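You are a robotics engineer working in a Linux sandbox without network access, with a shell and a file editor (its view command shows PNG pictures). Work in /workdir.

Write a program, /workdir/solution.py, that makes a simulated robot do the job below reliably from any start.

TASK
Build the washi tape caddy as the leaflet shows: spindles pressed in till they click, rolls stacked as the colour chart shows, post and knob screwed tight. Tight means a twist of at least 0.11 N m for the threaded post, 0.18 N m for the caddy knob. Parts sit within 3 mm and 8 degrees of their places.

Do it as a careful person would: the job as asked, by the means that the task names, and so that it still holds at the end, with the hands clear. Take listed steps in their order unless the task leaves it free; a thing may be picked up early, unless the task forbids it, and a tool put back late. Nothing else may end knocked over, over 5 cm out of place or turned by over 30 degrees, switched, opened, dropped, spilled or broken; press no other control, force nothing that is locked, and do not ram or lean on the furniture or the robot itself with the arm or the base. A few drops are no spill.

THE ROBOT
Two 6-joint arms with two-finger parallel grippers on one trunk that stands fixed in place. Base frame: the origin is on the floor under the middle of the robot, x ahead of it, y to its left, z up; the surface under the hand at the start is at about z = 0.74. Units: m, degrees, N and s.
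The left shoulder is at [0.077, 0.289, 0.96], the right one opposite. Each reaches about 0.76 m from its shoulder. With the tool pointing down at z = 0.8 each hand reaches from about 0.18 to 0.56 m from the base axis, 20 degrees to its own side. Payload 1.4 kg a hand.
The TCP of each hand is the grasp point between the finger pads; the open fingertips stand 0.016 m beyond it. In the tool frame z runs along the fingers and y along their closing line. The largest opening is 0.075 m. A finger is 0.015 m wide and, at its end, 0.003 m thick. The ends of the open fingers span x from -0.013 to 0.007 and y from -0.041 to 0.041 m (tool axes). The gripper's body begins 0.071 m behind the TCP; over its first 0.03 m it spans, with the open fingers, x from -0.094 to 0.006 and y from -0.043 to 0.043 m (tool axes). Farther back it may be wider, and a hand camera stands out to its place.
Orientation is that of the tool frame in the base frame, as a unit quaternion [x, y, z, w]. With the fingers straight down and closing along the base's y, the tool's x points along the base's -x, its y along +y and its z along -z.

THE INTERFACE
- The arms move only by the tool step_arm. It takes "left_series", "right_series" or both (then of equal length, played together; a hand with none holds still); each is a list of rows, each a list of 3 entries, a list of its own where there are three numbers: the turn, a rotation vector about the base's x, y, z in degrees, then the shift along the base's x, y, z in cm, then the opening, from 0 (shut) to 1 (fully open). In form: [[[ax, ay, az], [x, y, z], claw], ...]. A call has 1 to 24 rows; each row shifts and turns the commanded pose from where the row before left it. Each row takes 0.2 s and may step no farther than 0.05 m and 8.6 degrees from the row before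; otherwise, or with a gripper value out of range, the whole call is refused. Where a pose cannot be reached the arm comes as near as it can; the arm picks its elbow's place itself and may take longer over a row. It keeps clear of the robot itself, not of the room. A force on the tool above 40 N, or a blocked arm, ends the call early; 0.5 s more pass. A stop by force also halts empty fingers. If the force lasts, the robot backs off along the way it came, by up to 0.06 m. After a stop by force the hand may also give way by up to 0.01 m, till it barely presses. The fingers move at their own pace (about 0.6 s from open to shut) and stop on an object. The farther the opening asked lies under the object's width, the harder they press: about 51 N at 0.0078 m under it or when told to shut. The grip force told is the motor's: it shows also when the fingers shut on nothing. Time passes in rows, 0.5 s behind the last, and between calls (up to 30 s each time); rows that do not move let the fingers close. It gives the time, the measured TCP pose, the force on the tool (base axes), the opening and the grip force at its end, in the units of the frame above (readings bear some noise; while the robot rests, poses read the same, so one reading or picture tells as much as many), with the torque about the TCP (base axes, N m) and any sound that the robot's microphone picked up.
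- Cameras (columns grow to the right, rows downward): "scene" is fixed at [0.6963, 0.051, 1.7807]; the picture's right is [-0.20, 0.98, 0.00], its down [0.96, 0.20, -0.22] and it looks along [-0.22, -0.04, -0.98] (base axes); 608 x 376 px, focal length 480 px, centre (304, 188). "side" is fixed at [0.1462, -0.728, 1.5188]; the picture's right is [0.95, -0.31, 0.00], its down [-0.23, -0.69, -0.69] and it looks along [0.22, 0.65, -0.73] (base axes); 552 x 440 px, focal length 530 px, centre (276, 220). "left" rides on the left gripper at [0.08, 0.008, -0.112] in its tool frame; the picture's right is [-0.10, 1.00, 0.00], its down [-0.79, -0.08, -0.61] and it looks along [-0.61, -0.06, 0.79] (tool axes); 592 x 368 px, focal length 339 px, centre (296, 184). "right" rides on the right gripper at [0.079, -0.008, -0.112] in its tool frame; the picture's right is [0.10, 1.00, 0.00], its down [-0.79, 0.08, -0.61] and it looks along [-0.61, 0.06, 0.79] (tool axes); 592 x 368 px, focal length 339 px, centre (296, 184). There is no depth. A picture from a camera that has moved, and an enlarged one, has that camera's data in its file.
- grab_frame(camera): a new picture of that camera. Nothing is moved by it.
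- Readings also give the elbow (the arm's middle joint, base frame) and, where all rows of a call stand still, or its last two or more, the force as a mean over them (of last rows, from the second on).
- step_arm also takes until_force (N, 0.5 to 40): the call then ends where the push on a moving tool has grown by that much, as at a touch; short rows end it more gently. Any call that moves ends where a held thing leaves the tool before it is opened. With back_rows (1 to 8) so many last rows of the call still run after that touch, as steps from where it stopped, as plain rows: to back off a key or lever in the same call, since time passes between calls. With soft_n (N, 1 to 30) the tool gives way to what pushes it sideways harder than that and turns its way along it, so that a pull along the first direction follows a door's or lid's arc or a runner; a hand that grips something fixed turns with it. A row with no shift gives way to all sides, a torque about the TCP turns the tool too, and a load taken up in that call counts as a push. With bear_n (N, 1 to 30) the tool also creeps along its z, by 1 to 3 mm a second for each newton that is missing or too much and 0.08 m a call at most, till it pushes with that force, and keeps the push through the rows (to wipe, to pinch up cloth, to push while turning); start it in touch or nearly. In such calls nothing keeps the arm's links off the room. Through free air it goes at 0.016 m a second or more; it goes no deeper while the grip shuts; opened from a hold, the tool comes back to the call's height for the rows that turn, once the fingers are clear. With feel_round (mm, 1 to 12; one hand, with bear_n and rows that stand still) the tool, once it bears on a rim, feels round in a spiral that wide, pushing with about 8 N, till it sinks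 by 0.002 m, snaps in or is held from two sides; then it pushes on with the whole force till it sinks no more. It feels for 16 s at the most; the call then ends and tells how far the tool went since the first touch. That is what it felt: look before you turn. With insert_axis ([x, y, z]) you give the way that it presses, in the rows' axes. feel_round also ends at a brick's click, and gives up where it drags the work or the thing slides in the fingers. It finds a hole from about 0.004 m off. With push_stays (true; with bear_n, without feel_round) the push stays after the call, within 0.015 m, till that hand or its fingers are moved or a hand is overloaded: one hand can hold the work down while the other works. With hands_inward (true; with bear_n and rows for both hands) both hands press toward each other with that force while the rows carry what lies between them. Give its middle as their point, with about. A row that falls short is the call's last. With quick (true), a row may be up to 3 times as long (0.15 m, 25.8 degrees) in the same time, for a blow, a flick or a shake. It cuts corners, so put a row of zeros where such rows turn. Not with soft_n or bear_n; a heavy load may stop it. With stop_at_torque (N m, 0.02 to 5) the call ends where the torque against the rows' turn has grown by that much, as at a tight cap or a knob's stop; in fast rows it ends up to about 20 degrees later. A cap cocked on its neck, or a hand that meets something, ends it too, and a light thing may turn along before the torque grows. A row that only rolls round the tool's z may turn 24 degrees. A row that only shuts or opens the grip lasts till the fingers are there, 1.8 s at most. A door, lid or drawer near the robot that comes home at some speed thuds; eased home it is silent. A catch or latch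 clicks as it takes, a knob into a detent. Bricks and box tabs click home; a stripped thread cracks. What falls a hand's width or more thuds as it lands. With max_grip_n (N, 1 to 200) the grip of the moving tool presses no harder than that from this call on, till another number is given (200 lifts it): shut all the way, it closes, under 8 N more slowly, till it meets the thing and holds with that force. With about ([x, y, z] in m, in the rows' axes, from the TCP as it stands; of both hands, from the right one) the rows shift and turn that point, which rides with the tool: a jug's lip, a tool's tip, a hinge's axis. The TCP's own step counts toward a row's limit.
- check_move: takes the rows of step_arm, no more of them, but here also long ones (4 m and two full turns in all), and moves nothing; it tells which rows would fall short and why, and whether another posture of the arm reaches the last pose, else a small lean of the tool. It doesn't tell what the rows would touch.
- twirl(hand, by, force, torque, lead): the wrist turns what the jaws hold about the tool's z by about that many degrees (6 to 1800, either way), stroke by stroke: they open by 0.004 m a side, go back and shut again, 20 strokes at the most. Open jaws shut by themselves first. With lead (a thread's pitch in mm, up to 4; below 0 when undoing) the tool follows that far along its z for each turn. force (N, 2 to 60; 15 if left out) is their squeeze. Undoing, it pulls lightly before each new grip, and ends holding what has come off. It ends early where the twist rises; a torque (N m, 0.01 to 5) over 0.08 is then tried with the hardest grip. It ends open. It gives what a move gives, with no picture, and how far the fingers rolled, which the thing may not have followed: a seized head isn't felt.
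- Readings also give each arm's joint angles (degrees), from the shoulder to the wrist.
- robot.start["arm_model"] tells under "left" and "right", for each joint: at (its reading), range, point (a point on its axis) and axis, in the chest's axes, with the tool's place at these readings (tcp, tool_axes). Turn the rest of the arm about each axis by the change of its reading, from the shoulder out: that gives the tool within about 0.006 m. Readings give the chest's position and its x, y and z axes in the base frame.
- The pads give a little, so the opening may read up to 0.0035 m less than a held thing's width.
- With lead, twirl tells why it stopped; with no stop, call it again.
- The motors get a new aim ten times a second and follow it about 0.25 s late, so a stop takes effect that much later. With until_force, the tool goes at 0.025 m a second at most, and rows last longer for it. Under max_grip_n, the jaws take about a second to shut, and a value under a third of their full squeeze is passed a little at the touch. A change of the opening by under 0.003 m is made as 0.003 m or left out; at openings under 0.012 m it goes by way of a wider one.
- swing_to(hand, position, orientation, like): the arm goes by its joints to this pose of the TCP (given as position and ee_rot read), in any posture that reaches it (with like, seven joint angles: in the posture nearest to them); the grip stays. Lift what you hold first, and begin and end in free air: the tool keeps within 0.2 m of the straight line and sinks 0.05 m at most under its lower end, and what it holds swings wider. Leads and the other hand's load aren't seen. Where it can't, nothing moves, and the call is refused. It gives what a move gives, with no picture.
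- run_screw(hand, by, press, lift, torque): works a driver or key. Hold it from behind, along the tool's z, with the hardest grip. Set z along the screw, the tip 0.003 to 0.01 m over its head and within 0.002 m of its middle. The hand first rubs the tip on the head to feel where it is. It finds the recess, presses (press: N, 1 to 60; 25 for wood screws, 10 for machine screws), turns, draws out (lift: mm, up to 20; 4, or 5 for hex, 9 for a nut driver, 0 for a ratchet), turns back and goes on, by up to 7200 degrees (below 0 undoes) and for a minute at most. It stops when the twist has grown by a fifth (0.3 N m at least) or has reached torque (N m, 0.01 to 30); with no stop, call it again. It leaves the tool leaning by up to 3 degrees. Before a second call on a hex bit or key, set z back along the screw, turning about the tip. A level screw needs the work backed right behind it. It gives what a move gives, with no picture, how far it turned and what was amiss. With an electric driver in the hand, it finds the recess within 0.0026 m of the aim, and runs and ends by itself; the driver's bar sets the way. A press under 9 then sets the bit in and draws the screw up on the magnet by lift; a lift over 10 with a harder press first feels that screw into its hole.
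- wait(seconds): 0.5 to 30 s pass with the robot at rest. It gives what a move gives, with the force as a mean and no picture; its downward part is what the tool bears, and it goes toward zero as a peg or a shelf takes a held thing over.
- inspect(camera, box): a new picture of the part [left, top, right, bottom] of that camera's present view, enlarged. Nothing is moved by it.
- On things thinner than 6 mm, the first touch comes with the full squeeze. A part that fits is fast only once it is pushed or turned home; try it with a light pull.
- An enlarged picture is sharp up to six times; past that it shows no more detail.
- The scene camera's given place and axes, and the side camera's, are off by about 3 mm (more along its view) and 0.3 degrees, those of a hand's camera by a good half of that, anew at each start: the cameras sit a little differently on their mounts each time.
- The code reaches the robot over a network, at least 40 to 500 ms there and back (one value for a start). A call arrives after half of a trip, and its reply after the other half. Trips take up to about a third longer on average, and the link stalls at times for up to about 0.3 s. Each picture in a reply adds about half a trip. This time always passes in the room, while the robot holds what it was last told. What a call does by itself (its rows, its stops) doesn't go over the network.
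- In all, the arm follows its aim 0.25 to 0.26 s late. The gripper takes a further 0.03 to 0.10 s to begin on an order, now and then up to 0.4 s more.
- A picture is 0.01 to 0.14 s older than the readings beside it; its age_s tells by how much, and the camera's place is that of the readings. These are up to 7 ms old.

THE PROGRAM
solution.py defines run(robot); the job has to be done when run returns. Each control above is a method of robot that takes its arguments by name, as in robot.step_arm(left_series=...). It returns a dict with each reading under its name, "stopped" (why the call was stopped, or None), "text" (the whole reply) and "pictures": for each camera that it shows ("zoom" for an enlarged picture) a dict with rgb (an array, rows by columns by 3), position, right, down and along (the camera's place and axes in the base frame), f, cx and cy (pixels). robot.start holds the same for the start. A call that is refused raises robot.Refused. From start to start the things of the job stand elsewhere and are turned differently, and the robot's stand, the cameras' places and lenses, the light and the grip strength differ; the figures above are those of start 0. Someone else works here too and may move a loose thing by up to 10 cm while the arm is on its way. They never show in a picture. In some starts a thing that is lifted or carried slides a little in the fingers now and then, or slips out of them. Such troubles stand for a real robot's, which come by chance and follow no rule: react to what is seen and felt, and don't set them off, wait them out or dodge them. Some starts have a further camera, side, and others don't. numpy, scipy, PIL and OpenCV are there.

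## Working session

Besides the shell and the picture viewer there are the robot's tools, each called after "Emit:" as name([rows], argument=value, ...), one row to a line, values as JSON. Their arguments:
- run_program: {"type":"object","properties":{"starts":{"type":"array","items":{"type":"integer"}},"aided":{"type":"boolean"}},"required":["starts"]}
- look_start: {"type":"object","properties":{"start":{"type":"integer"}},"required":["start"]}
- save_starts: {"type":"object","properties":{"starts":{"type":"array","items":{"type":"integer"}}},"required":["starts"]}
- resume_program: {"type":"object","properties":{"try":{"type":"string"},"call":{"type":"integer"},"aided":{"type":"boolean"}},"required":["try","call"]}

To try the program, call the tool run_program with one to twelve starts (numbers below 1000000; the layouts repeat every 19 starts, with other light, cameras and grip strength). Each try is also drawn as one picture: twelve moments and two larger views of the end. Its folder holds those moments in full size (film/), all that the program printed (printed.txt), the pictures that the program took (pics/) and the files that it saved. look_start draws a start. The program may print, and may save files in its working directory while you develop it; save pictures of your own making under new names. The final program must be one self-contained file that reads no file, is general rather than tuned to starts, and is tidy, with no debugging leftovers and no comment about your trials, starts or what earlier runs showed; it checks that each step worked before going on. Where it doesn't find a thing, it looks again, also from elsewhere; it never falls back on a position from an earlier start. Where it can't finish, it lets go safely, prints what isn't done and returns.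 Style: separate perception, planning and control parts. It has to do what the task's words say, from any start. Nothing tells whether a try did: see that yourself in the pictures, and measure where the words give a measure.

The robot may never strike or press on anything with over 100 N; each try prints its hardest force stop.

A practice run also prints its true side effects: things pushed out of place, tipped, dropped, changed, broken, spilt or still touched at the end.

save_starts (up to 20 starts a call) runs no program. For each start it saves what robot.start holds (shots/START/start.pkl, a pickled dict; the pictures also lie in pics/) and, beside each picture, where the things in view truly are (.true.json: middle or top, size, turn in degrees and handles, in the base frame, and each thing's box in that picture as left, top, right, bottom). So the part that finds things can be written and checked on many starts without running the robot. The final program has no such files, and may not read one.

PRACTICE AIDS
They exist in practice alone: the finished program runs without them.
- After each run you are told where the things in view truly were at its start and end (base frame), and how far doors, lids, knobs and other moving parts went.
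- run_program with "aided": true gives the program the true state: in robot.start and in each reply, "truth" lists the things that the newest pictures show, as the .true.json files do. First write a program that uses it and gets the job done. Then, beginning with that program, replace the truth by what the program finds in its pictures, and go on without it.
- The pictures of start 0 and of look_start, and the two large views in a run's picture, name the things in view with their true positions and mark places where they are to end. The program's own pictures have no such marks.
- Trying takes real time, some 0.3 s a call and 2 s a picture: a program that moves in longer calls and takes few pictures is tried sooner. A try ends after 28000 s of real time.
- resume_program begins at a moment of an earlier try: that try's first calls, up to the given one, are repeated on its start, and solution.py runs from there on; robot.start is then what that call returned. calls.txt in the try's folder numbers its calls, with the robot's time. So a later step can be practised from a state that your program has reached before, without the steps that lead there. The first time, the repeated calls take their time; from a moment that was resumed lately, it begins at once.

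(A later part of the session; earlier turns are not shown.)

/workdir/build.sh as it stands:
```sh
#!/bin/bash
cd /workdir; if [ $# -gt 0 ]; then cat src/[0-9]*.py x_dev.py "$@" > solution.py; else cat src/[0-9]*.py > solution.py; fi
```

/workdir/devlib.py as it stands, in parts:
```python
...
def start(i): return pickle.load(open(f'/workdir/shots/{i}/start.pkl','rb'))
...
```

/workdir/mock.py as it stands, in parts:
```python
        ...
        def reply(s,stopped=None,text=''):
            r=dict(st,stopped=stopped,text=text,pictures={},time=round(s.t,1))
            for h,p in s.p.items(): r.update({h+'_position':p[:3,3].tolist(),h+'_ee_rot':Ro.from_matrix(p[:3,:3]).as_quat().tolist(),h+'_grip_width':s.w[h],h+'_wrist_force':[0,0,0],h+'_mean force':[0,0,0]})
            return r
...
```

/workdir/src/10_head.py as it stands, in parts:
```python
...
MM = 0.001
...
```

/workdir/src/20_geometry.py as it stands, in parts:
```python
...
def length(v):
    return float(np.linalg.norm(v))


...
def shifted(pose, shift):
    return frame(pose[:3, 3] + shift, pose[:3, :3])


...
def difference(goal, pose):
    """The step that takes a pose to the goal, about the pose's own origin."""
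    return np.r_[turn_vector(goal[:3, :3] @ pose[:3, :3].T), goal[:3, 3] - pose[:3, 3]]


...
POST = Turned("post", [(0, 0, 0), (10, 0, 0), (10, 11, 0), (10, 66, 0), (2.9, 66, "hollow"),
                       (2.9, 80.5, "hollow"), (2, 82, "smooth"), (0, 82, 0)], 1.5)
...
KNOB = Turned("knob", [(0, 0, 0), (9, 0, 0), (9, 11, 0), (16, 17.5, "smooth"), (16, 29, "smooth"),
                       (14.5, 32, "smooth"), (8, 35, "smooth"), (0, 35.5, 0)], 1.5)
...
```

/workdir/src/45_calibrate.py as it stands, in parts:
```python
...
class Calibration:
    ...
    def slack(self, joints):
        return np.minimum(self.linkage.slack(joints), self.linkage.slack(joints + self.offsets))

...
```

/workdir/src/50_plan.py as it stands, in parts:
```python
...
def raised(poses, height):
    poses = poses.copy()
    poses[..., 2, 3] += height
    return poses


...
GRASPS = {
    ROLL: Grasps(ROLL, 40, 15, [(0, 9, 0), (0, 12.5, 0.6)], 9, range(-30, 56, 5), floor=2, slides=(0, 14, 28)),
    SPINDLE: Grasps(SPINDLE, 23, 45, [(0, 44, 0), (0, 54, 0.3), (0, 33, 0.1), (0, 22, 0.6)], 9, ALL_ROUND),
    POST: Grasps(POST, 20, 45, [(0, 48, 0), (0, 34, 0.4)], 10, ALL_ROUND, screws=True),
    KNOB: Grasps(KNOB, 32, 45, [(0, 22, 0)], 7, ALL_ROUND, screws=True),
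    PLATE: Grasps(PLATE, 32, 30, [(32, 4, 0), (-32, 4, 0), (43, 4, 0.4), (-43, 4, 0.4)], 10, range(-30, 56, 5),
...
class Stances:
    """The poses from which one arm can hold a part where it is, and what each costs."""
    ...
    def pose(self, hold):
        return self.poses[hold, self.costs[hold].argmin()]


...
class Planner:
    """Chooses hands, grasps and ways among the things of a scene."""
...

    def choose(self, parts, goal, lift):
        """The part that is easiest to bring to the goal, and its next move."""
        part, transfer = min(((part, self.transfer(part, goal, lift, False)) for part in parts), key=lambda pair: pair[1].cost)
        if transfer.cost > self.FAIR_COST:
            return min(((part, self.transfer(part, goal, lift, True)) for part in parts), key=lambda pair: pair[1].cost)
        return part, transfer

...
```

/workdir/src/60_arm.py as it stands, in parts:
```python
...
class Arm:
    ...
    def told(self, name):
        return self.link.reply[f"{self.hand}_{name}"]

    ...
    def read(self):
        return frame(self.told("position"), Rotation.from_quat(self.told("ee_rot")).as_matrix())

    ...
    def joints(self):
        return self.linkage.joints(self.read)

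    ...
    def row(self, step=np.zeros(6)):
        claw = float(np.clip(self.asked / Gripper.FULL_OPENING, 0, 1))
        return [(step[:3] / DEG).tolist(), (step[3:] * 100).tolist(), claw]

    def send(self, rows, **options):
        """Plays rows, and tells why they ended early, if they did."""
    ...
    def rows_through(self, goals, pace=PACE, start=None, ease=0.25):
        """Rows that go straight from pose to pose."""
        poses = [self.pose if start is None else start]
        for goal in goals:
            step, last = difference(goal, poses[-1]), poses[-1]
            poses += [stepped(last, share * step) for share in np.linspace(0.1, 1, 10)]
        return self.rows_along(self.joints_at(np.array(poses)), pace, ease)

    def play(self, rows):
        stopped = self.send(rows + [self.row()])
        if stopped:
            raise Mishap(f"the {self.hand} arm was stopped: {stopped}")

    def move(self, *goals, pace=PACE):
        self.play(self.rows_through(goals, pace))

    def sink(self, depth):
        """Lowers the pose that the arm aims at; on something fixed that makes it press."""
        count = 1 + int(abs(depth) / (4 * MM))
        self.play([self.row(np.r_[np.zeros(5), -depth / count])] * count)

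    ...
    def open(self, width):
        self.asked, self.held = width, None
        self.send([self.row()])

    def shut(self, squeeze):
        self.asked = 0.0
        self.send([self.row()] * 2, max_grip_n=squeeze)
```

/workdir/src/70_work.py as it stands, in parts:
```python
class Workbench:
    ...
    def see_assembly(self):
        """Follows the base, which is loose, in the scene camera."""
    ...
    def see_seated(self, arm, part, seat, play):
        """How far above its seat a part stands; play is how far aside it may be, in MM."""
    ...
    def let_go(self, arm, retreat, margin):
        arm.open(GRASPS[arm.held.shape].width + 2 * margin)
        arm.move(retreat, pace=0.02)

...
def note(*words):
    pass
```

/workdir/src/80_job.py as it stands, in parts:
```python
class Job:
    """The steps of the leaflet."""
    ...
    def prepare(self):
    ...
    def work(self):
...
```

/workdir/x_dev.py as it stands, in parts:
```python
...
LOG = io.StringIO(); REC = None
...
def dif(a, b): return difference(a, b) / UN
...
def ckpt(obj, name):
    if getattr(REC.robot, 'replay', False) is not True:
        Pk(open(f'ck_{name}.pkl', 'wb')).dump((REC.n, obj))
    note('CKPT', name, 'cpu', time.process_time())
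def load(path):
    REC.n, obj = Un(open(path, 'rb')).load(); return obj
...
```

```bash
cd /workdir && cat src/70_work.py src/80_job.py
```

```text
class Workbench:
    """Both arms and what they know of the table: looks, picks things up and brings them to their places."""

    CALIBRATION_VIEWS = 7
    ARM_DOUBT = spread(0.4, 2.5)
    SEEN = 0.4

    def __init__(self, robot):
        self.link, self.scene, self.assembly = Link(robot), Scene(), []
        self.arms = {hand: Arm(self.link, hand) for hand in HANDS}
        self.planner = Planner(self.scene, {hand: arm.calibration for hand, arm in self.arms.items()})

    def other(self, arm):
        return self.arms[HANDS[arm.hand == HANDS[0]]]

    @property
    def base(self):
        return self.assembly[0]

    def loose(self, shape, colour=None):
        return [part for part in self.scene.all(shape) if part not in self.assembly and part.colour == colour]

    def blockers(self, *but):
        """All that may stand between a camera and the parts that it looks at."""
        parts = [part for part in self.scene.parts if part not in but and part.shape not in (MAT, CHART)]
        return parts + [blocker for arm in self.arms.values() for blocker in (arm.gripper, arm.links)]

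    # ---- Getting about

    def travel(self, arm, joints, opening=None):
        """Takes an arm to joint readings, clear of the things on the table."""
        balls = Gripper.balls(round(max(arm.opening, opening or 0), 3))
        if arm.held:
            skin = apply(arm.grip, arm.held.shape.skin(12 * MM))
            balls = np.r_[balls, np.c_[skin, np.zeros(len(skin))]]
        idle = self.other(arm)
        obstacles = self.planner.obstacles(arm.held) + [idle.links, Part(Cluster(Gripper.BULK), idle.pose)]
        route = self.planner.route(arm.hand, arm.joints, joints, balls, obstacles)
        arm.drift, arm.asked = np.eye(4), arm.asked if opening is None else opening
        arm.play(arm.rows_along(route))

    def rest(self, arm, joints):
        if length(joints - arm.joints) > 4 * DEG:
            self.travel(arm, joints)

    def travel_to(self, arm, pose, opening=None):
        self.rest(self.other(arm), self.planner.lookouts[self.other(arm).hand])
        arm.drift = np.eye(4)
        self.travel(arm, arm.joints_at(pose), opening)

    def park(self):
        for arm in self.arms.values():
            self.rest(arm, self.planner.parking(arm.hand))

    # ---- Looking

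    def survey(self):
        self.park()
        views = self.link.scene_views(Search.WORKSPACE)
        Search(self.scene, views, self.arm_blockers()).run(Search.USUAL)
        return views

    def arm_blockers(self):
        return self.blockers(*self.scene.parts)

    def calibrate(self, arm):
        """Learns how the arm truly stands, from its camera's views of the known parts."""
        calibration, views = arm.calibration, []
        calibration.see_fingers(self.link.lenses[arm.hand], self.link.robot.start[f"{arm.hand}_grip_width"])
        stances = list(self.planner.calibration_stances(arm.hand, self.CALIBRATION_VIEWS))
        joints = stances[0]
        while stances:
            stances.sort(key=lambda stance: abs(stance - joints).max())
            joints = stances.pop(0)
            self.travel(arm, joints)
            picture = self.link.picture(arm.hand)
            read = View.told_pose(picture) @ inverse(calibration.told_camera)
            calibration.see_fingers(picture, arm.opening)
            view, blockers = View(picture, arm.pose @ calibration.camera), [arm.gripper, ROBOT_BENCH]
            for wide in (False, True)[calibration.doubt(read) > DEG:]:
                camera, fit = locate_camera(self.scene.parts, view, blockers, wide)
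                if fit.support > 0.5:
                    break
            if fit.support > 0.4:
                calibration.learn(read, camera, fit)
                views.append((View(picture, camera), Gripper(camera @ inverse(calibration.camera), arm.opening)))
        self.travel(arm, self.planner.parking(arm.hand))
        return views

    def anchor(self, arm, view, parts, doubt, reach=7 * MM):
        """Corrects an arm's drift, and its view, by the sight of parts that stand still."""
        fit = fit_edges(parts, [view], parts[0].middle, doubt, reach, self.blockers(*parts))
        if fit.support > self.SEEN:
            arm.drift, view.pose = inverse(fit.motion) @ arm.drift, inverse(fit.motion) @ view.pose
            if arm.held:
                arm.held.pose = arm.pose @ arm.grip
        return fit

    def see_assembly(self):
        """Follows the base, which is loose, in the scene camera."""
        view = View(self.link.picture("scene", None, bounds(self.assembly, 0.02)))
        fit = fit_edges(self.assembly, [view], self.base.pose[:3, 3], spread([0.02, 0.02, 4], [5, 5, 0.05]), 8 * MM,
                        self.blockers(*self.assembly))
        note("assembly", fit)
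        if fit.support > self.SEEN:
            for part in self.assembly:
                part.pose = fit.motion @ part.pose

    def side_view(self, arm, part):
        """The other hand's view of a part at the assembly."""
        watcher = self.other(arm)
        view = watcher.look(np.r_[bounds([part], 6 * MM), bounds([self.base], 5 * MM)])
        fit = self.anchor(watcher, view, self.assembly, spread([0.3, 0.3, 2], 4), 8 * MM)
        note("  side", fit)
        return view

    def see_held(self, arm):
        """Finds how the held part stands to the assembly.

        The hand's own camera tells it across the fingers, the other hand's along them.
        """
        part, axes = arm.held, arm.pose[:3, :3]
        view = arm.look(np.r_[bounds([part], 6 * MM), bounds([self.base], 2 * MM)])
        note("  own", self.anchor(arm, view, self.assembly, self.ARM_DOUBT))
        supports = []
        for view, doubt in ((view, spread((0.5, 1.5, 0.5), (1.5, 0.4, 1.5), axes)),
                            (self.side_view(arm, part), spread((0.2, 2, 0.2), (2, 0.1, 2), axes))):
            fit = fit_edges([part], [view], apply(arm.pose, Z * 9 * MM), doubt, 4 * MM, self.blockers(part))
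            note("  grip", fit)
            supports.append(fit.support)
            if fit.support > self.SEEN:
                part.pose = fit.motion @ part.pose
                arm.grip = inverse(arm.pose) @ part.pose
        if max(supports) < self.SEEN:
            raise Mishap(f"the {part.name} is not seen in the hand")

    def see_seated(self, arm, part, seat, play):
        """How far above its seat a part stands; play is how far aside it may be, in MM."""
        view = self.side_view(arm, part)
        guess = part.at(frame(np.r_[seat[:2, 3], part.pose[2, 3]], seat[:3, :3]))
        fit = fit_edges([guess], [view], guess.middle, spread([play, play, 0.3], [play, play, 3]), 4 * MM, self.blockers(part))
        note("  seated", fit, (apply(fit.motion, guess.pose[:3, 3]) - seat[:3, 3]) / MM)
        if fit.support < self.SEEN:
            return np.inf
        part.pose = fit.motion @ guess.pose
        return part.pose[2, 3] - seat[2, 3]

    # ---- Picking up and setting down

    def pick(self, part, transfer):
        """Takes up a part; None if it is not quite where the transfer expects it."""
        arm, grasps = self.arms[transfer.hand], GRASPS[part.shape]
        hover = raised(transfer.pick, Planner.PICK_LIFT)
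        self.travel_to(arm, hover, grasps.width + 2 * Planner.PICK_MARGIN)
        view = arm.look(bounds([part], 0.025))
        lying = abs(part.axis[2]) < 0.5
        fit = fit_edges([part], [view], part.middle, self.ARM_DOUBT + rest_doubt(part, 6 if lying else 1.5),
                        (12 if lying else 7) * MM, self.blockers(part))
        note("pick", part.name, arm.hand, transfer.cost, fit)
        if fit.support < self.SEEN:
            raise Mishap(f"the {part.name} is not where it was")
        if length(fit.pivot - part.middle) > 8 * MM:
            part.pose = self.scene.settled(part.at(fit.motion @ part.pose)).pose
            return None
        arm.drift = inverse(fit.motion) @ arm.drift
        arm.move(raised(transfer.pick, 0.7 * Planner.PICK_LIFT), raised(transfer.pick, 0.5 * MM), pace=0.015)
        arm.settle(transfer.pick, 1.2 * MM)
        arm.shut(grasps.squeeze)
        note("shut", arm.opening, arm.told("grasp_force"), dif(arm.pose, transfer.pick))
        if not -4 * MM < arm.opening - grasps.width < 2 * MM:
            raise Mishap(f"the fingers did not close on the {part.name}")
        miss = inverse(transfer.pick) @ arm.pose
        arm.held, arm.grip = part, frame(-miss[:3, 3] * [1, 0, 1]) @ inverse(transfer.pick) @ part.pose
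        arm.move(raised(arm.pose, Planner.PICK_LIFT), pace=0.02)
        return arm

    def set_down(self, arm, pose):
        """Lays the held part on the mat."""
        part = arm.held
        stances = Stances(arm.calibration, part.at(pose), self.planner.obstacles(part) + [self.planner.idlers[arm.hand]],
                          Planner.PICK_LIFT, Planner.PICK_MARGIN, inverse(arm.grip)[None])
        if not np.isfinite(stances.best[0]):
            raise Mishap(f"the {part.name} can't be laid down there")
        down = stances.pose(0)
        self.travel_to(arm, raised(down, 25 * MM))
        arm.move(raised(down, -3 * MM), pace=0.008)
        part.pose = self.scene.settled(part.at(frame(part.middle) @ frame(-apply(pose, part.shape.middle)) @ pose)).pose
        self.let_go(arm, raised(down, Planner.PICK_LIFT), Planner.PICK_MARGIN)

    def let_go(self, arm, retreat, margin):
        arm.open(GRASPS[arm.held.shape].width + 2 * margin)
        arm.move(retreat, pace=0.02)

    def fetch(self, choices, seat, lift):
        """Takes up the handiest of some parts in a grasp that suits the seat, by way of the mat if need be."""
        for _ in range(6):
            goal = self.base.pose @ seat
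            part, transfer = self.planner.choose(choices, goal, lift)
            if transfer.cost > Planner.WORST_COST:
                raise Mishap(f"no hand can get at the {part.name}")
            arm, choices = self.pick(part, transfer), [part]
            if arm and transfer.goal is goal:
                return arm
            if arm:
                self.set_down(arm, transfer.goal)
        raise Mishap(f"the {choices[0].name} could not be taken up")

    def present(self, arm, seat, entry, tolerance):
        """Brings the held part in line with its seat, just over the height entry where it meets it.

        Gives the pose in which the part is to be let go.
        """
        part = arm.held
        self.see_assembly()
        goal = self.base.pose @ seat
        stances = self.planner.places(arm.hand, part, goal, entry + 10 * MM, inverse(arm.grip)[None])
        note("place", stances.best[0], "lean", angle_between(stances.pose(0)[:3, 2], -Z) / DEG)
        if stances.best[0] > Planner.WORST_COST:
            raise Mishap(f"the {part.name} sits badly in the hand")
        release = stances.pose(0) @ arm.grip
        over = raised(release, goal[2, 3] + entry + 3 * MM - release[2, 3])
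        self.travel_to(arm, raised(over @ inverse(arm.grip), 7 * MM))
        for count in range(6):
            self.see_held(arm)
            miss = difference(over, part.pose)
            note("align", miss / UN)
            if length(miss[3:5]) < tolerance * (1 + count / 8) and length(miss[:3]) < 1.5 * DEG and abs(miss[5]) < 2.5 * MM:
                break
            arm.move(stepped(arm.pose, difference(over @ inverse(arm.grip), arm.pose) * (0.8 if count else 1)))
        return release


def note(*words):
    pass


class Job:
    """The steps of the leaflet."""

    ATTEMPTS = 5

    def __init__(self, robot):
        self.bench, self.chart, self.done = Workbench(robot), None, 0

    def steps(self):
        sockets = {stack: frame(heading(angle) * SOCKET_RADIUS) for stack, angle in SOCKETS.items()}
        steps = [("post", POST, None, np.eye(4), self.screw_on)]
        steps += [(f"{stack} spindle", SPINDLE, None, socket, self.press_in) for stack, socket in sockets.items()]
        steps += [(f"{colour} roll", ROLL, colour, raised(socket, level * ROLL_HEIGHT), self.slide_on)
                  for stack, socket in sockets.items() for level, colour in enumerate(self.chart[stack])]
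        return steps + [("plate", PLATE, None, frame(Z * POST_HEIGHT), self.slide_on),
                        ("knob", KNOB, None, frame(Z * (POST_HEIGHT + PLATE.thickness)), self.screw_on)]

    def prepare(self):
        bench = self.bench
        views = bench.survey()
        self.chart = read_chart(bench.scene, views, bench.arm_blockers())
        base = bench.scene.the(BASE)
        base.pose = frame(base.pose[:3, 3], turn(Z * wrap(bearing(base.pose[:3, 0]), 120 * DEG)))
        bench.assembly = [base]
        bench.planner.take_stock()
        note("parts", len(bench.scene.parts), self.chart)
        for arm in bench.arms.values():
            note("calibration", len(bench.calibrate(arm)), arm.calibration.offsets / DEG)
        bench.planner.take_stock()

    def work(self):
        for name, shape, colour, seat, fit in self.steps()[self.done:]:
            for _ in range(self.ATTEMPTS):
                try:
                    note("STEP", name, self.bench.link.reply["time"])
                    self.step(shape, colour, seat, fit)
                    break
                except Mishap as mishap:
                    note("MISHAP", mishap)
                    self.recover()
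            else:
                return
            self.done += 1
            ckpt(self, self.done)
        self.bench.park()

    def step(self, shape, colour, seat, fit):
        bench = self.bench
        entry = {POST: STUD_HEIGHT, SPINDLE: PEG_LENGTH, ROLL: 74 * MM - seat[2, 3], PLATE: 16 * MM, KNOB: 8 * MM}[shape]
        tolerance = {POST: 1.0, SPINDLE: 0.7, ROLL: 1.6, PLATE: 0.9, KNOB: 1.0}[shape] * MM
        arm = next((arm for arm in bench.arms.values() if arm.held), None)
        if arm is None:
            if not bench.loose(shape, colour):
                raise Mishap("it is not found")
            arm = bench.fetch(bench.loose(shape, colour), seat, entry + 10 * MM)
        part = arm.held
        release = bench.present(arm, seat, entry, tolerance)
        fit(arm, release, bench.base.pose[2, 3] + seat[2, 3], entry)
        bench.assembly.append(part)

    def lower(self, arm, release, height):
        """Lowers the held part straight down to a height; tells how far it fell short."""
        arm.move(raised(arm.pose, height - arm.held.pose[2, 3]), pace=0.006)
        short = arm.held.pose[2, 3] - height
        note("lower", short / MM, dif(arm.held.pose, release)[3:5], arm.told("wrist_force"))
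        return short

    def slide_on(self, arm, release, level, entry):
        bench, part = self.bench, arm.held
        above = raised(release @ inverse(arm.grip), level + entry + 10 * MM - release[2, 3])
        if self.lower(arm, release, max(level + entry - 20 * MM, release[2, 3] - 1.5 * MM)) > 5 * MM:
            raise Mishap(f"the {part.name} did not go on")
        if part.pose[2, 3] > release[2, 3] + 3 * MM:
            arm.move(raised(release @ inverse(arm.grip), -0.5 * MM), pace=0.012)
            note("slid", dif(part.pose, release), arm.told("wrist_force"))
            if part.pose[2, 3] > release[2, 3] + 5 * MM:
                raise Mishap(f"the {part.name} stuck on its way down")
        bench.let_go(arm, above, Planner.PLACE_MARGIN)
        part.pose = seat = raised(release, level - release[2, 3])
        if abs(bench.see_seated(arm, part, seat, 1.0)) > 2 * MM:
            note("WARN not seated")
            part.pose = seat

    def press_in(self, arm, release, level, entry):
        bench, part = self.bench, arm.held
        bench.link.clicked = False
        if self.lower(arm, release, level + 2 * MM) > 5.5 * MM:
            bench.see_seated(arm, part, release, 1.0)
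            raise Mishap("the peg did not find its socket")
        depth = 0.0
        while not bench.link.clicked and depth < 0.06 and arm.told("wrist_force")[2] < 30:
            arm.sink(4 * MM)
            depth += 4 * MM
            note("press", depth / MM, dif(part.pose, release), arm.told("wrist_force"), arm.told("torque"))
        arm.sink(2 * MM - depth)
        note("eased", dif(part.pose, release), arm.told("wrist_force"))
        bench.let_go(arm, raised(arm.pose, 35 * MM), Planner.PICK_MARGIN)
        part.pose = release
        if abs(bench.see_seated(arm, part, release, 0.2)) > 1 * MM:
            note("WARN not seated")
        part.pose = release

    def screw_on(self, arm, release, level, entry):
        bench, part = self.bench, arm.held
        grasps, torque = GRASPS[part.shape], {POST: 0.2, KNOB: 0.3}[part.shape]
        self.lower(arm, release, level)
        height = bench.see_seated(arm, part, release, 0.3)
        if height > entry - 2 * MM:
            raise Mishap(f"the {part.name} did not find its stud")
        part.pose = raised(release, height)
        poses, now = bench.planner.stroke(arm.hand, part, inverse(arm.grip))
        note("stroke", len(poses) * 4, now * 4)
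        arm.held = None
        arm.send(arm.rows_through(poses[now + 1:], start=poses[now], ease=0.1))
        arm.sink(-3 * MM)
        stops = 0
        for count in range(30):
            arm.asked = grasps.width + 2 * Planner.PICK_MARGIN
            back = poses[:1 + int(np.argmin([length(difference(pose, arm.pose)[:3]) for pose in poses]))][::-1]
            arm.play([arm.row()] + arm.rows_through(back, ease=0.1))
            arm.asked = 0.0
            push = arm.row(np.r_[np.zeros(5), -3 * MM])
            stopped = arm.send([arm.row(), push] + arm.rows_through(poses[1:], start=poses[0], ease=0.1),
                               max_grip_n=grasps.squeeze, stop_at_torque=torque)
            note("turned", count, dif(arm.pose, poses[0])[2], arm.opening, arm.told("wrist_force"), arm.told("torque"))
            if stopped:
                height = bench.see_seated(arm, part, release, 0.3)
                stops += height < 0.9 * MM
                if stops == 2:
                    break
        self.last = arm, poses
        arm.open(grasps.width + 2 * Planner.PICK_MARGIN)
        arm.move(raised(arm.pose, 40 * MM), pace=0.02)
        part.pose = release

    def recover(self):
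        bench = self.bench
        for arm in bench.arms.values():
            if arm.held and abs(arm.opening - GRASPS[arm.held.shape].width) > 5 * MM:
                arm.held = None
            if not arm.held and arm.asked == 0:
                arm.open(min(arm.opening + 12 * MM, Gripper.FULL_OPENING))
            if arm.pose[2, 3] < 0.9:
                arm.move(raised(arm.pose, 30 * MM), pace=0.01)
        if not any(arm.held for arm in bench.arms.values()):
            bench.park()
            bench.scene.parts = [part for part in bench.scene.parts if part in bench.assembly or part.shape in (MAT, CHART, RACK)]
            bench.see_assembly()
            bench.survey()
```

```bash
cd /workdir && cat x_dev.py x_3.py mock.py replay.py mont.py
```

```text
# ---------------- dev harness
import pickle, io, traceback, time, os, sys
np.set_printoptions(precision=2, suppress=True, linewidth=200)
SHAPES = {s.name: s for s in (MAT, CHART, BASE, RACK, PLATE, ROLL, POST, SPINDLE, KNOB, BENCH, LEAFLET)}
class Rec:
    def __init__(s, robot, first=0):
        s.robot, s.start, s.Refused, s.log, s.n = robot, robot.start, robot.Refused, [('start', {}, s.pack(robot.start))], first
    def pack(s, r):
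        r = dict(r); r['pictures'] = {k: dict(p, rgb=cv2.imencode('.png', np.ascontiguousarray(p['rgb']), [cv2.IMWRITE_PNG_COMPRESSION, 1])[1]) for k, p in (r.get('pictures') or {}).items()}; return r
    def __getattr__(s, name):
        def f(**a):
            s.n += 1; r = getattr(s.robot, name)(**a); s.log.append((name, a, s.pack(r)))
            extra = [l for l in r['text'].split('\n') if not l.startswith(('time', 'left_', 'right_', 'chest', 'left joints', 'right joints'))]
            if name not in ('grab_frame', 'inspect') and (extra or r['stopped']): LOG.write(f'   [{s.n}] {r["stopped"]} {extra}\n')
            return r
        return f
LOG = io.StringIO(); REC = None
def fmt(w):
    if isinstance(w, Fit): return f'sup={w.support:.2f}/{w.seen} d={dif(w.motion @ frame(apply(inverse(w.motion), w.pivot)), frame(apply(inverse(w.motion), w.pivot)))} sd={np.sqrt(np.diag(w.covariance)) / UN}'
    if isinstance(w, float): return f'{w:.4g}'
    return str(w)
UN = np.r_[[DEG] * 3, [MM] * 3]
def dif(a, b): return difference(a, b) / UN
def note(*words): LOG.write(f'[{REC.n if REC else 0}] ' + ' '.join(map(fmt, words)) + '\n')
class Pk(pickle.Pickler):
    def persistent_id(s, o):
        if isinstance(o, Rec): return 'robot'
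        if isinstance(o, Shape) and SHAPES.get(o.name) is o: return o.name
    def reducer_override(s, o):
        if isinstance(o, type) and globals().get(o.__name__) is o and o.__module__ == Pk.__module__: return eval, (f'__import__("builtins").DEVG["{o.__name__}"]',)
        return NotImplemented
class Un(pickle.Unpickler):
    def persistent_load(s, i): return REC if i == 'robot' else SHAPES[i]
import builtins; builtins.DEVG = globals()
def ckpt(obj, name):
    if getattr(REC.robot, 'replay', False) is not True:
        Pk(open(f'ck_{name}.pkl', 'wb')).dump((REC.n, obj))
    note('CKPT', name, 'cpu', time.process_time())
def load(path):
    REC.n, obj = Un(open(path, 'rb')).load(); return obj
def run(robot):
    global REC
    REC = Rec(robot)
    try: experiment(REC)
    except Exception: print(traceback.format_exc()[-900:])
    finally:
        if getattr(robot, 'replay', False) is not True:
            pickle.dump(REC.log, open('record.pkl', 'wb')); open('notes.txt', 'w').write(LOG.getvalue())
        print('calls', REC.n, 'cpu', round(time.process_time()))
def experiment(robot):
    J = Job(robot); J.prepare(); ckpt(J, 0); J.work()
    print('done', J.done, [l for l in LOG.getvalue().split('\n') if 'MISHAP' in l or 'WARN' in l][:8])
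"""kinematic mock: perception is stubbed, catches exceptions and planning failures"""
from replay import *
import time,traceback
from scipy.spatial.transform import Rotation as Ro
def mock(i,extra,verbose=False):
    G=program(*extra); frame,MM=G['frame'],.001
    st=pickle.load(open(f'/workdir/shots/{i}/start.pkl','rb')); M=pickle.load(open('/workdir/tmp/maps.pkl','rb'))[i]
    class R:
        replay=True; Refused=Exception; start=st
        def __init__(s):
            s.p={h:frame(st[h+'_position'],Ro.from_quat(st[h+'_ee_rot']).as_matrix()) for h in G['HANDS']}; s.w=dict(left=.075,right=.075); s.t=0; s.pics=0; s.n=0; s.turned=0
        def reply(s,stopped=None,text=''):
            r=dict(st,stopped=stopped,text=text,pictures={},time=round(s.t,1))
            for h,p in s.p.items(): r.update({h+'_position':p[:3,3].tolist(),h+'_ee_rot':Ro.from_matrix(p[:3,:3]).as_quat().tolist(),h+'_grip_width':s.w[h],h+'_wrist_force':[0,0,0],h+'_mean force':[0,0,0]})
            return r
        def step_arm(s,**a):
            stopped=None; n=0
            for h in G['HANDS']:
                rows=a.get(h+'_series')
                if rows is None: continue
                assert 1<=len(rows)<=24; n=len(rows)
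                for t,d,c in rows:
                    assert np.linalg.norm(t)<=8.6 and np.linalg.norm(d)<=5 and 0<=c<=1,(t,d,c)
                    s.p[h]=G['stepped'](s.p[h],np.r_[np.radians(t),np.array(d)/100]); w=c*.075
                    L=G['Linkage']([.06,.3 if h=='left' else -.3,.96]); sl=L.slack(L.joints(s.p[h]))
                    if sl<-.01: print('  out of range',h,np.degrees(L.joints(s.p[h])).round())
                    if c==0: w=G['CUR'][0]
                    if abs(w-s.w[h])>.002: s.t+=.4
                    s.w[h]=w
                    if 'stop_at_torque' in a:
                        s.turned+=abs(t[2])
                        if s.turned>1500: stopped='the torque grew'; break
            s.t+=.2*n+.8; return s.reply(stopped,'click')
        def grab_frame(s,camera): s.pics+=1; p=st['pictures'][camera]; return dict(s.reply(),pictures={camera:p,'zoom':p})
        def inspect(s,camera,box):
            p=st['pictures'][camera]; assert box[0]>=0 and box[1]>=0 and box[2]<=p['rgb'].shape[1] and box[3]<=p['rgb'].shape[0],box
            return s.grab_frame(camera)
    r=R(); G['CUR']=[0]; W=G['Workbench']
    G['fit_edges']=lambda parts,views,pivot,doubt,reach,blockers=(),start=None: G['Fit'](np.eye(4),pivot,doubt,.9,100)
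    def run(self,wanted):
        if not self.scene.parts:
            self.scene.parts=[G['Part'](G['SHAPES'][n],p,c) for n,p,c in M]
            if not self.scene.all(G['POST']): self.scene.parts.append(G['Part'](G['POST'],G['shifted'](frame(self.scene.the(G['BASE']).pose[:3,3]),[.07,-.135,-.0175])))
    G['Search'].run=run; W.calibrate=lambda s,a:[]
    G['read_chart']=lambda *a:{'back':['black','brown','grey','white'],'left':['red','orange','yellow','pink'],'right':['purple','blue','teal','green']}
    pick=W.pick
    def p2(s,part,T): G['CUR'][0]=G['GRASPS'][part.shape].width-.001; r.turned=0; return pick(s,part,T)
    W.pick=p2; W.see_seated=lambda s,arm,part,seat,play:0.
    route=G['Planner'].route
    def r2(s,hand,start,goal,balls,obs):
        J=route(s,hand,start,goal,balls,obs); c=s.calibrations[hand]; g=G['room'](G['placed'](c.linkage.tool(J),balls),obs)
        if g.min()<min(g[0],g[-1],.012)-.001: print('  tight route',hand,np.round([g[0],g.min(),g[-1]],3))
        return J
    G['Planner'].route=r2
    t=time.time(); G['run'](r); L=G['LOG'].getvalue().split('\n')
    print(i,'sim',round(r.t),'pics',r.pics,[l for l in L if 'MISHAP' in l][:3],sum('STEP' in l for l in L),flush=True)
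    if verbose: print('\n'.join(l[:100] for l in L if any(k in l for k in ('STEP','pick','place','stroke'))))
if __name__=='__main__':
    for i in sys.argv[2:]: mock(int(i),sys.argv[1].split(','),len(sys.argv)==3)
"""usage: from replay import *; G=program('x_1.py'); play(G,'runs/009_start0')"""
import os; os.environ['OMP_NUM_THREADS']='1'; os.environ['OPENBLAS_NUM_THREADS']='1'
import glob,pickle,cv2,numpy as np,sys
from mont import mont
def unpack(r): return dict(r,pictures={k:dict(p,rgb=cv2.imdecode(p['rgb'],1)) for k,p in r['pictures'].items()})
class End(BaseException): pass
class Replay:
    replay=True; Refused=type('Refused',(Exception,),{})
    def __init__(s,folder,skip=0,stop=10**9): s.log=pickle.load(open(folder+'/record.pkl','rb')); s.k=skip; s.stop=stop; s.start=unpack(s.log[0][2])
    def __getattr__(s,name):
        def f(**a):
            s.k+=1
            if s.k>=min(len(s.log),s.stop): raise End('end of record')
            if s.log[s.k][0]!=name and {name,s.log[s.k][0]}!={'inspect','grab_frame'}: raise End(f'diverged at {s.k}: {name} vs {s.log[s.k][0]}')
            r=unpack(s.log[s.k][2])
            if r['pictures']: p=list(r['pictures'].values())[0]; r['pictures']={'zoom':p,a['camera']:p}
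            return r
        return f
def program(*extra):
    G={'__name__':'solution'}
    for f in sorted(glob.glob('/workdir/src/[0-9]*.py'))+['/workdir/x_dev.py',*extra]: exec(compile(open(f).read(),f,'exec'),G)
    return G
def watch(G):
    """records every edge fit as (call, view copy, parts after, blockers, fit)"""
    fits=[]; inner=G['fit_edges']
    def fe(parts,views,pivot,doubt,reach,blockers=(),start=None):
        f=inner(parts,views,pivot,doubt,reach,blockers,start); import copy
        fits.append((G['REC'].n,[copy.copy(v) for v in views],[p.at(f.motion@p.pose) for p in parts],[copy.copy(b) for b in blockers],f)); return f
    G['fit_edges']=fe; return fits
def overlay(G,item,k=0):
    n,views,parts,blockers,f=item; v=views[k]; im=v.rgb.copy(); rows=G['visible_edges'](parts,v.eye,blockers); rows=rows[v.shows(rows[:,:3])]
    for u in v.project(rows[:,:3]): cv2.circle(im,(int(u[0]),int(u[1])),1,(0,255,255),-1)
    cv2.putText(im,f'{n} {parts[0].name} {f.support:.2f}',(4,16),0,.55,(255,0,0),2); return im
def play(G,folder,**k):
    try: G['run'](Replay(folder,**k))
    except End as e: print(e)
import sys
from PIL import Image
def mont(fs,out,cols=2,scale=1.0):
    ims=[Image.open(f).convert('RGB') if isinstance(f,str) else Image.fromarray(f) for f in fs]
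    if scale!=1: ims=[i.resize((int(i.width*scale),int(i.height*scale)),Image.LANCZOS) for i in ims]
    W=max(i.width for i in ims);H=max(i.height for i in ims)
    rows=(len(ims)+cols-1)//cols
    m=Image.new('RGB',(W*cols,H*rows))
    for j,i in enumerate(ims): m.paste(i,((j%cols)*W,(j//cols)*H))
    m.save(out)
if __name__=='__main__':
    mont(sys.argv[4:],sys.argv[1],int(sys.argv[2]),float(sys.argv[3]))
```

View /workdir/start0/pics/000_scene.png

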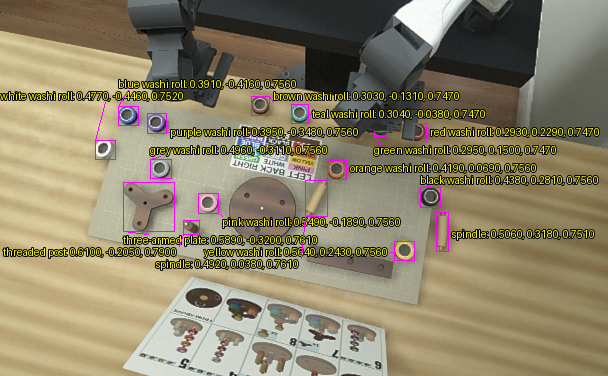

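```bash
cd /workdir && sed -i "s|if sl<-.01: print('  out of range',h,np.degrees(L.joints(s.p\[h\])).round())|if sl<-.01: print('  out of range',h,np.degrees(L.joints(s.p[h])).round(),[f.name for f in traceback.extract_stack() if 'src' in f.filename][-5:-2],[l for l in G['LOG'].getvalue().split('\\\\n') if 'STEP' in l][-1:])|" mock.py && (time python3 mock.py x_3.py 0 2 3 5 > tmp/m1.txt 2>&1 &  python3 mock.py x_3.py 7 8 4 6 > tmp/m2.txt 2>&1; wait); awk '!s[$NF $(NF-1) $(NF-2) $(NF-3) $(NF-4)]++' tmp/m1.txt | cut -c1-220; awk '!s[$NF $(NF-1) $(NF-2) $(NF-3) $(NF-4)]++' tmp/m2.txt | cut -c1-220
```

```text
  out of range right [ 20.  65.  35.  76.  30. -81.] ['screw_on', 'move', 'play'] ['[11] STEP post 8.4']
  out of range right [ 17.  63.  34.  79.  30. -82.] ['rest', 'travel', 'play'] ['[52] STEP back spindle 165.8']
  out of range right [ 20.  60.  33.  77.  29. -71.] ['screw_on', 'move', 'play'] ['[344] STEP knob 589.2']
  out of range left [-32.  59.  35.  76.  33. -71.] ['screw_on', 'move', 'play'] ['[319] STEP knob 534']
real	2m41.252s
user	2m7.911s
sys	0m6.533s
awk: cmd. line:1: (FILENAME=tmp/m1.txt FNR=12) fatal: attempt to access field -1
awk: cmd. line:1: (FILENAME=tmp/m2.txt FNR=3) fatal: attempt to access field -1
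```

```bash
cd /workdir && cat tmp/m1.txt tmp/m2.txt | cut -c1-200 | awk '{k=$0; sub(/\[[-0-9. ]*\]/,"",k); if(!s[k]++) print}'
```

```text
  out of range right [ 20.  65.  35.  76.  30. -81.] ['screw_on', 'move', 'play'] ['[11] STEP post 8.4']
  out of range right [ 17.  63.  34.  79.  30. -82.] ['rest', 'travel', 'play'] ['[52] STEP back spindle 165.8']
  out of range right [ 20.  60.  33.  77.  29. -71.] ['screw_on', 'move', 'play'] ['[344] STEP knob 589.2']
  out of range right [ 18.  61.  28.  82.  28. -70.] ['rest', 'travel', 'play'] ['[344] STEP knob 589.2']
done 18 []
calls 391 cpu 30
0 sim 764 pics 120 [] 18
calls 418 cpu 57
2 sim 788 pics 119 [] 18
calls 373 cpu 81
3 sim 713 pics 120 [] 18
  tight route left [0.01 0.01 0.02]
calls 387 cpu 134
5 sim 743 pics 115 [] 18
  out of range left [-32.  59.  35.  76.  33. -71.] ['screw_on', 'move', 'play'] ['[319] STEP knob 534']
calls 367 cpu 23
7 sim 711 pics 117 [] 18
calls 388 cpu 49
8 sim 725 pics 119 [] 18
  out of range left [-36.  59.  35.  81.  24. -77.] ['screw_on', 'move', 'play'] ['[335] STEP knob 558.8']
  out of range left [-34.  58.  30.  85.  24. -76.] ['rest', 'travel', 'play'] ['[335] STEP knob 558.8']
calls 381 cpu 79
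4 sim 731 pics 121 [] 18
  out of range right [ 20.  63.  35.  74.  29. -74.] ['screw_on', 'move', 'play'] ['[14] STEP post 8.4']
  out of range right [ 19.  60.  33.  76.  33. -70.] ['screw_on', 'move', 'play'] ['[341] STEP knob 569.4']
  out of range right [ 16.  58.  34.  76.  33. -69.] ['rest', 'travel', 'play'] ['[341] STEP knob 569.4']
calls 388 cpu 116
6 sim 744 pics 122 [] 18
```

```bash
cd /workdir && python3 - <<'E'
import re
p='src/50_plan.py'; s=open(p).read()
s=s.replace('''    def choose(self, parts, goal, lift):''','''    def way_out(self, hand, pose, height):
        """Where open fingers go to leave an upright part: upwards, and backwards if the arm is too short."""
        calibration, back = self.calibrations[hand], np.cross(Z, pose[:3, 1])
        back *= np.sign(back @ (calibration.linkage.origin - pose[:3, 3]))
        poses = np.array([shifted(pose, height * (Z + share * back)) for share in (0, 0.25, 0.5, 0.8)])
        return poses[np.minimum(calibration.slack(calibration.joints(poses)), Stances.LEAST_SLACK).argmax()]

    def choose(self, parts, goal, lift):''')
open(p,'w').write(s)
p='src/80_job.py'; s=open(p).read()
s=s.replace('''        self.last = arm, poses
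        arm.open(grasps.width + 2 * Planner.PICK_MARGIN)
        arm.move(raised(arm.pose, 40 * MM), pace=0.02)
''','''        ladder(self, arm, poses, part, release)
        arm.open(grasps.width + 2 * Planner.PICK_MARGIN)
        here = int(np.argmin([length(difference(pose, arm.pose)[:3]) for pose in poses]))
        way = poses[here:now + 1] if here < now else poses[now:here + 1][::-1]
        arm.move(*way, bench.planner.way_out(arm.hand, poses[now], 40 * MM), pace=0.02)
''')
s=s.replace("bench.let_go(arm, raised(arm.pose, 35 * MM), Planner.PICK_MARGIN)","bench.let_go(arm, bench.planner.way_out(arm.hand, arm.pose, 35 * MM), Planner.PICK_MARGIN)")
open(p,'w').write(s)
E
cat x_2.py | head -8
cat > x_3.py <<'E'
def which(robot):
    import glob
    p = np.array(robot.start['pictures']['scene']['position'])
    for f in glob.glob('/workdir/shots/*/start.pkl'):
        if length(np.array(pickle.load(open(f, 'rb'))['pictures']['scene']['position']) - p) < 1e-4: return int(f.split('/')[-2])
    return -1
class Finished(BaseException): pass
def ladder(J, arm, poses, part, release):
    if not ((ID in (4, 6) and part.shape is POST) or (ID in (3, 7) and part.shape is KNOB)): return
    grasps = GRASPS[part.shape]
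    def truth():
        return [(t['name'], t.get('turn'), t.get('turned')) for t in (J.bench.link.reply.get('truth') or []) if 'post' in t.get('name', '') or 'knob' in t.get('name', '')]
    for torque, push in ((0.2, 3), (0.3, 3), (0.3, 10), (0.45, 10), (0.6, 15), (0.8, 15), (1.2, 15)):
        arm.asked = grasps.width + 2 * Planner.PICK_MARGIN
        back = poses[:1 + int(np.argmin([length(difference(pose, arm.pose)[:3]) for pose in poses]))][::-1]
        arm.play([arm.row()] + arm.rows_through(back, ease=0.1))
        arm.shut(grasps.squeeze); arm.sink(push * MM); p0 = arm.pose
        note('LADDER', torque, push, arm.told('wrist_force'), arm.told('torque'))
        rows = [arm.rows_through([b], start=a, ease=0)[0] for a, b in zip(poses, poses[1:13])]
        for k in range(3):
            stopped = arm.send(rows[4 * k:4 * k + 4], stop_at_torque=torque) if torque == 1.2 else arm.send(rows, stop_at_torque=torque)
            note('  rolled', dif(arm.pose, p0), stopped, arm.told('wrist_force'), arm.told('torque'))
            if stopped or torque != 1.2: break
        if not stopped: arm.sink(-push * MM)
        J.bench.see_seated(arm, part, release, 0.3); J.bench.see_assembly()
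        note('  truth', J.bench.link.robot.log[-1][2].get('truth') and [t for t in J.bench.link.robot.log[-1][2]['truth'] if 'post' in str(t)[:60] or 'knob' in str(t)[:60]])
    arm.open(0.05); arm.move(raised(arm.pose, 0.03))
    raise Finished
def experiment(robot):
    global ID
    ID = which(robot) if getattr(robot.robot, 'replay', False) is not True else -1
    J = Job(robot); J.prepare(); ckpt(J, 0)
    try: J.work()
    except Finished: pass
    print('done', J.done, [l for l in LOG.getvalue().split('\n') if 'MISHAP' in l or 'WARN' in l][:8])
E
python3 mock.py x_3.py 0 6 2>&1 | cut -c1-200 | tail; ./build.sh x_3.py
```

```text
def experiment(robot):
    global W0
    W = load('/workdir/runs/010_start0/ck_touch.pkl'); W.link.reply = robot.start
    base, post = W.scene.the(BASE), W.scene.the(POST); W0 = base.pose[:3, 3] / MM
    arm = W.arms['right']; hold = inverse(arm.grip); post.pose = raised(W.target, 4.5*MM)
    poses, k = sweep(W, arm, post, hold); note('range', len(poses) * 5, k)
    arm.held = None
    arm.send([arm.row(np.r_[0, 0, 0, 0, 0, 4*MM])])
done 18 []
calls 391 cpu 28
0 sim 767 pics 120 [] 18
done 18 []
calls 388 cpu 62
6 sim 747 pics 122 [] 18
```

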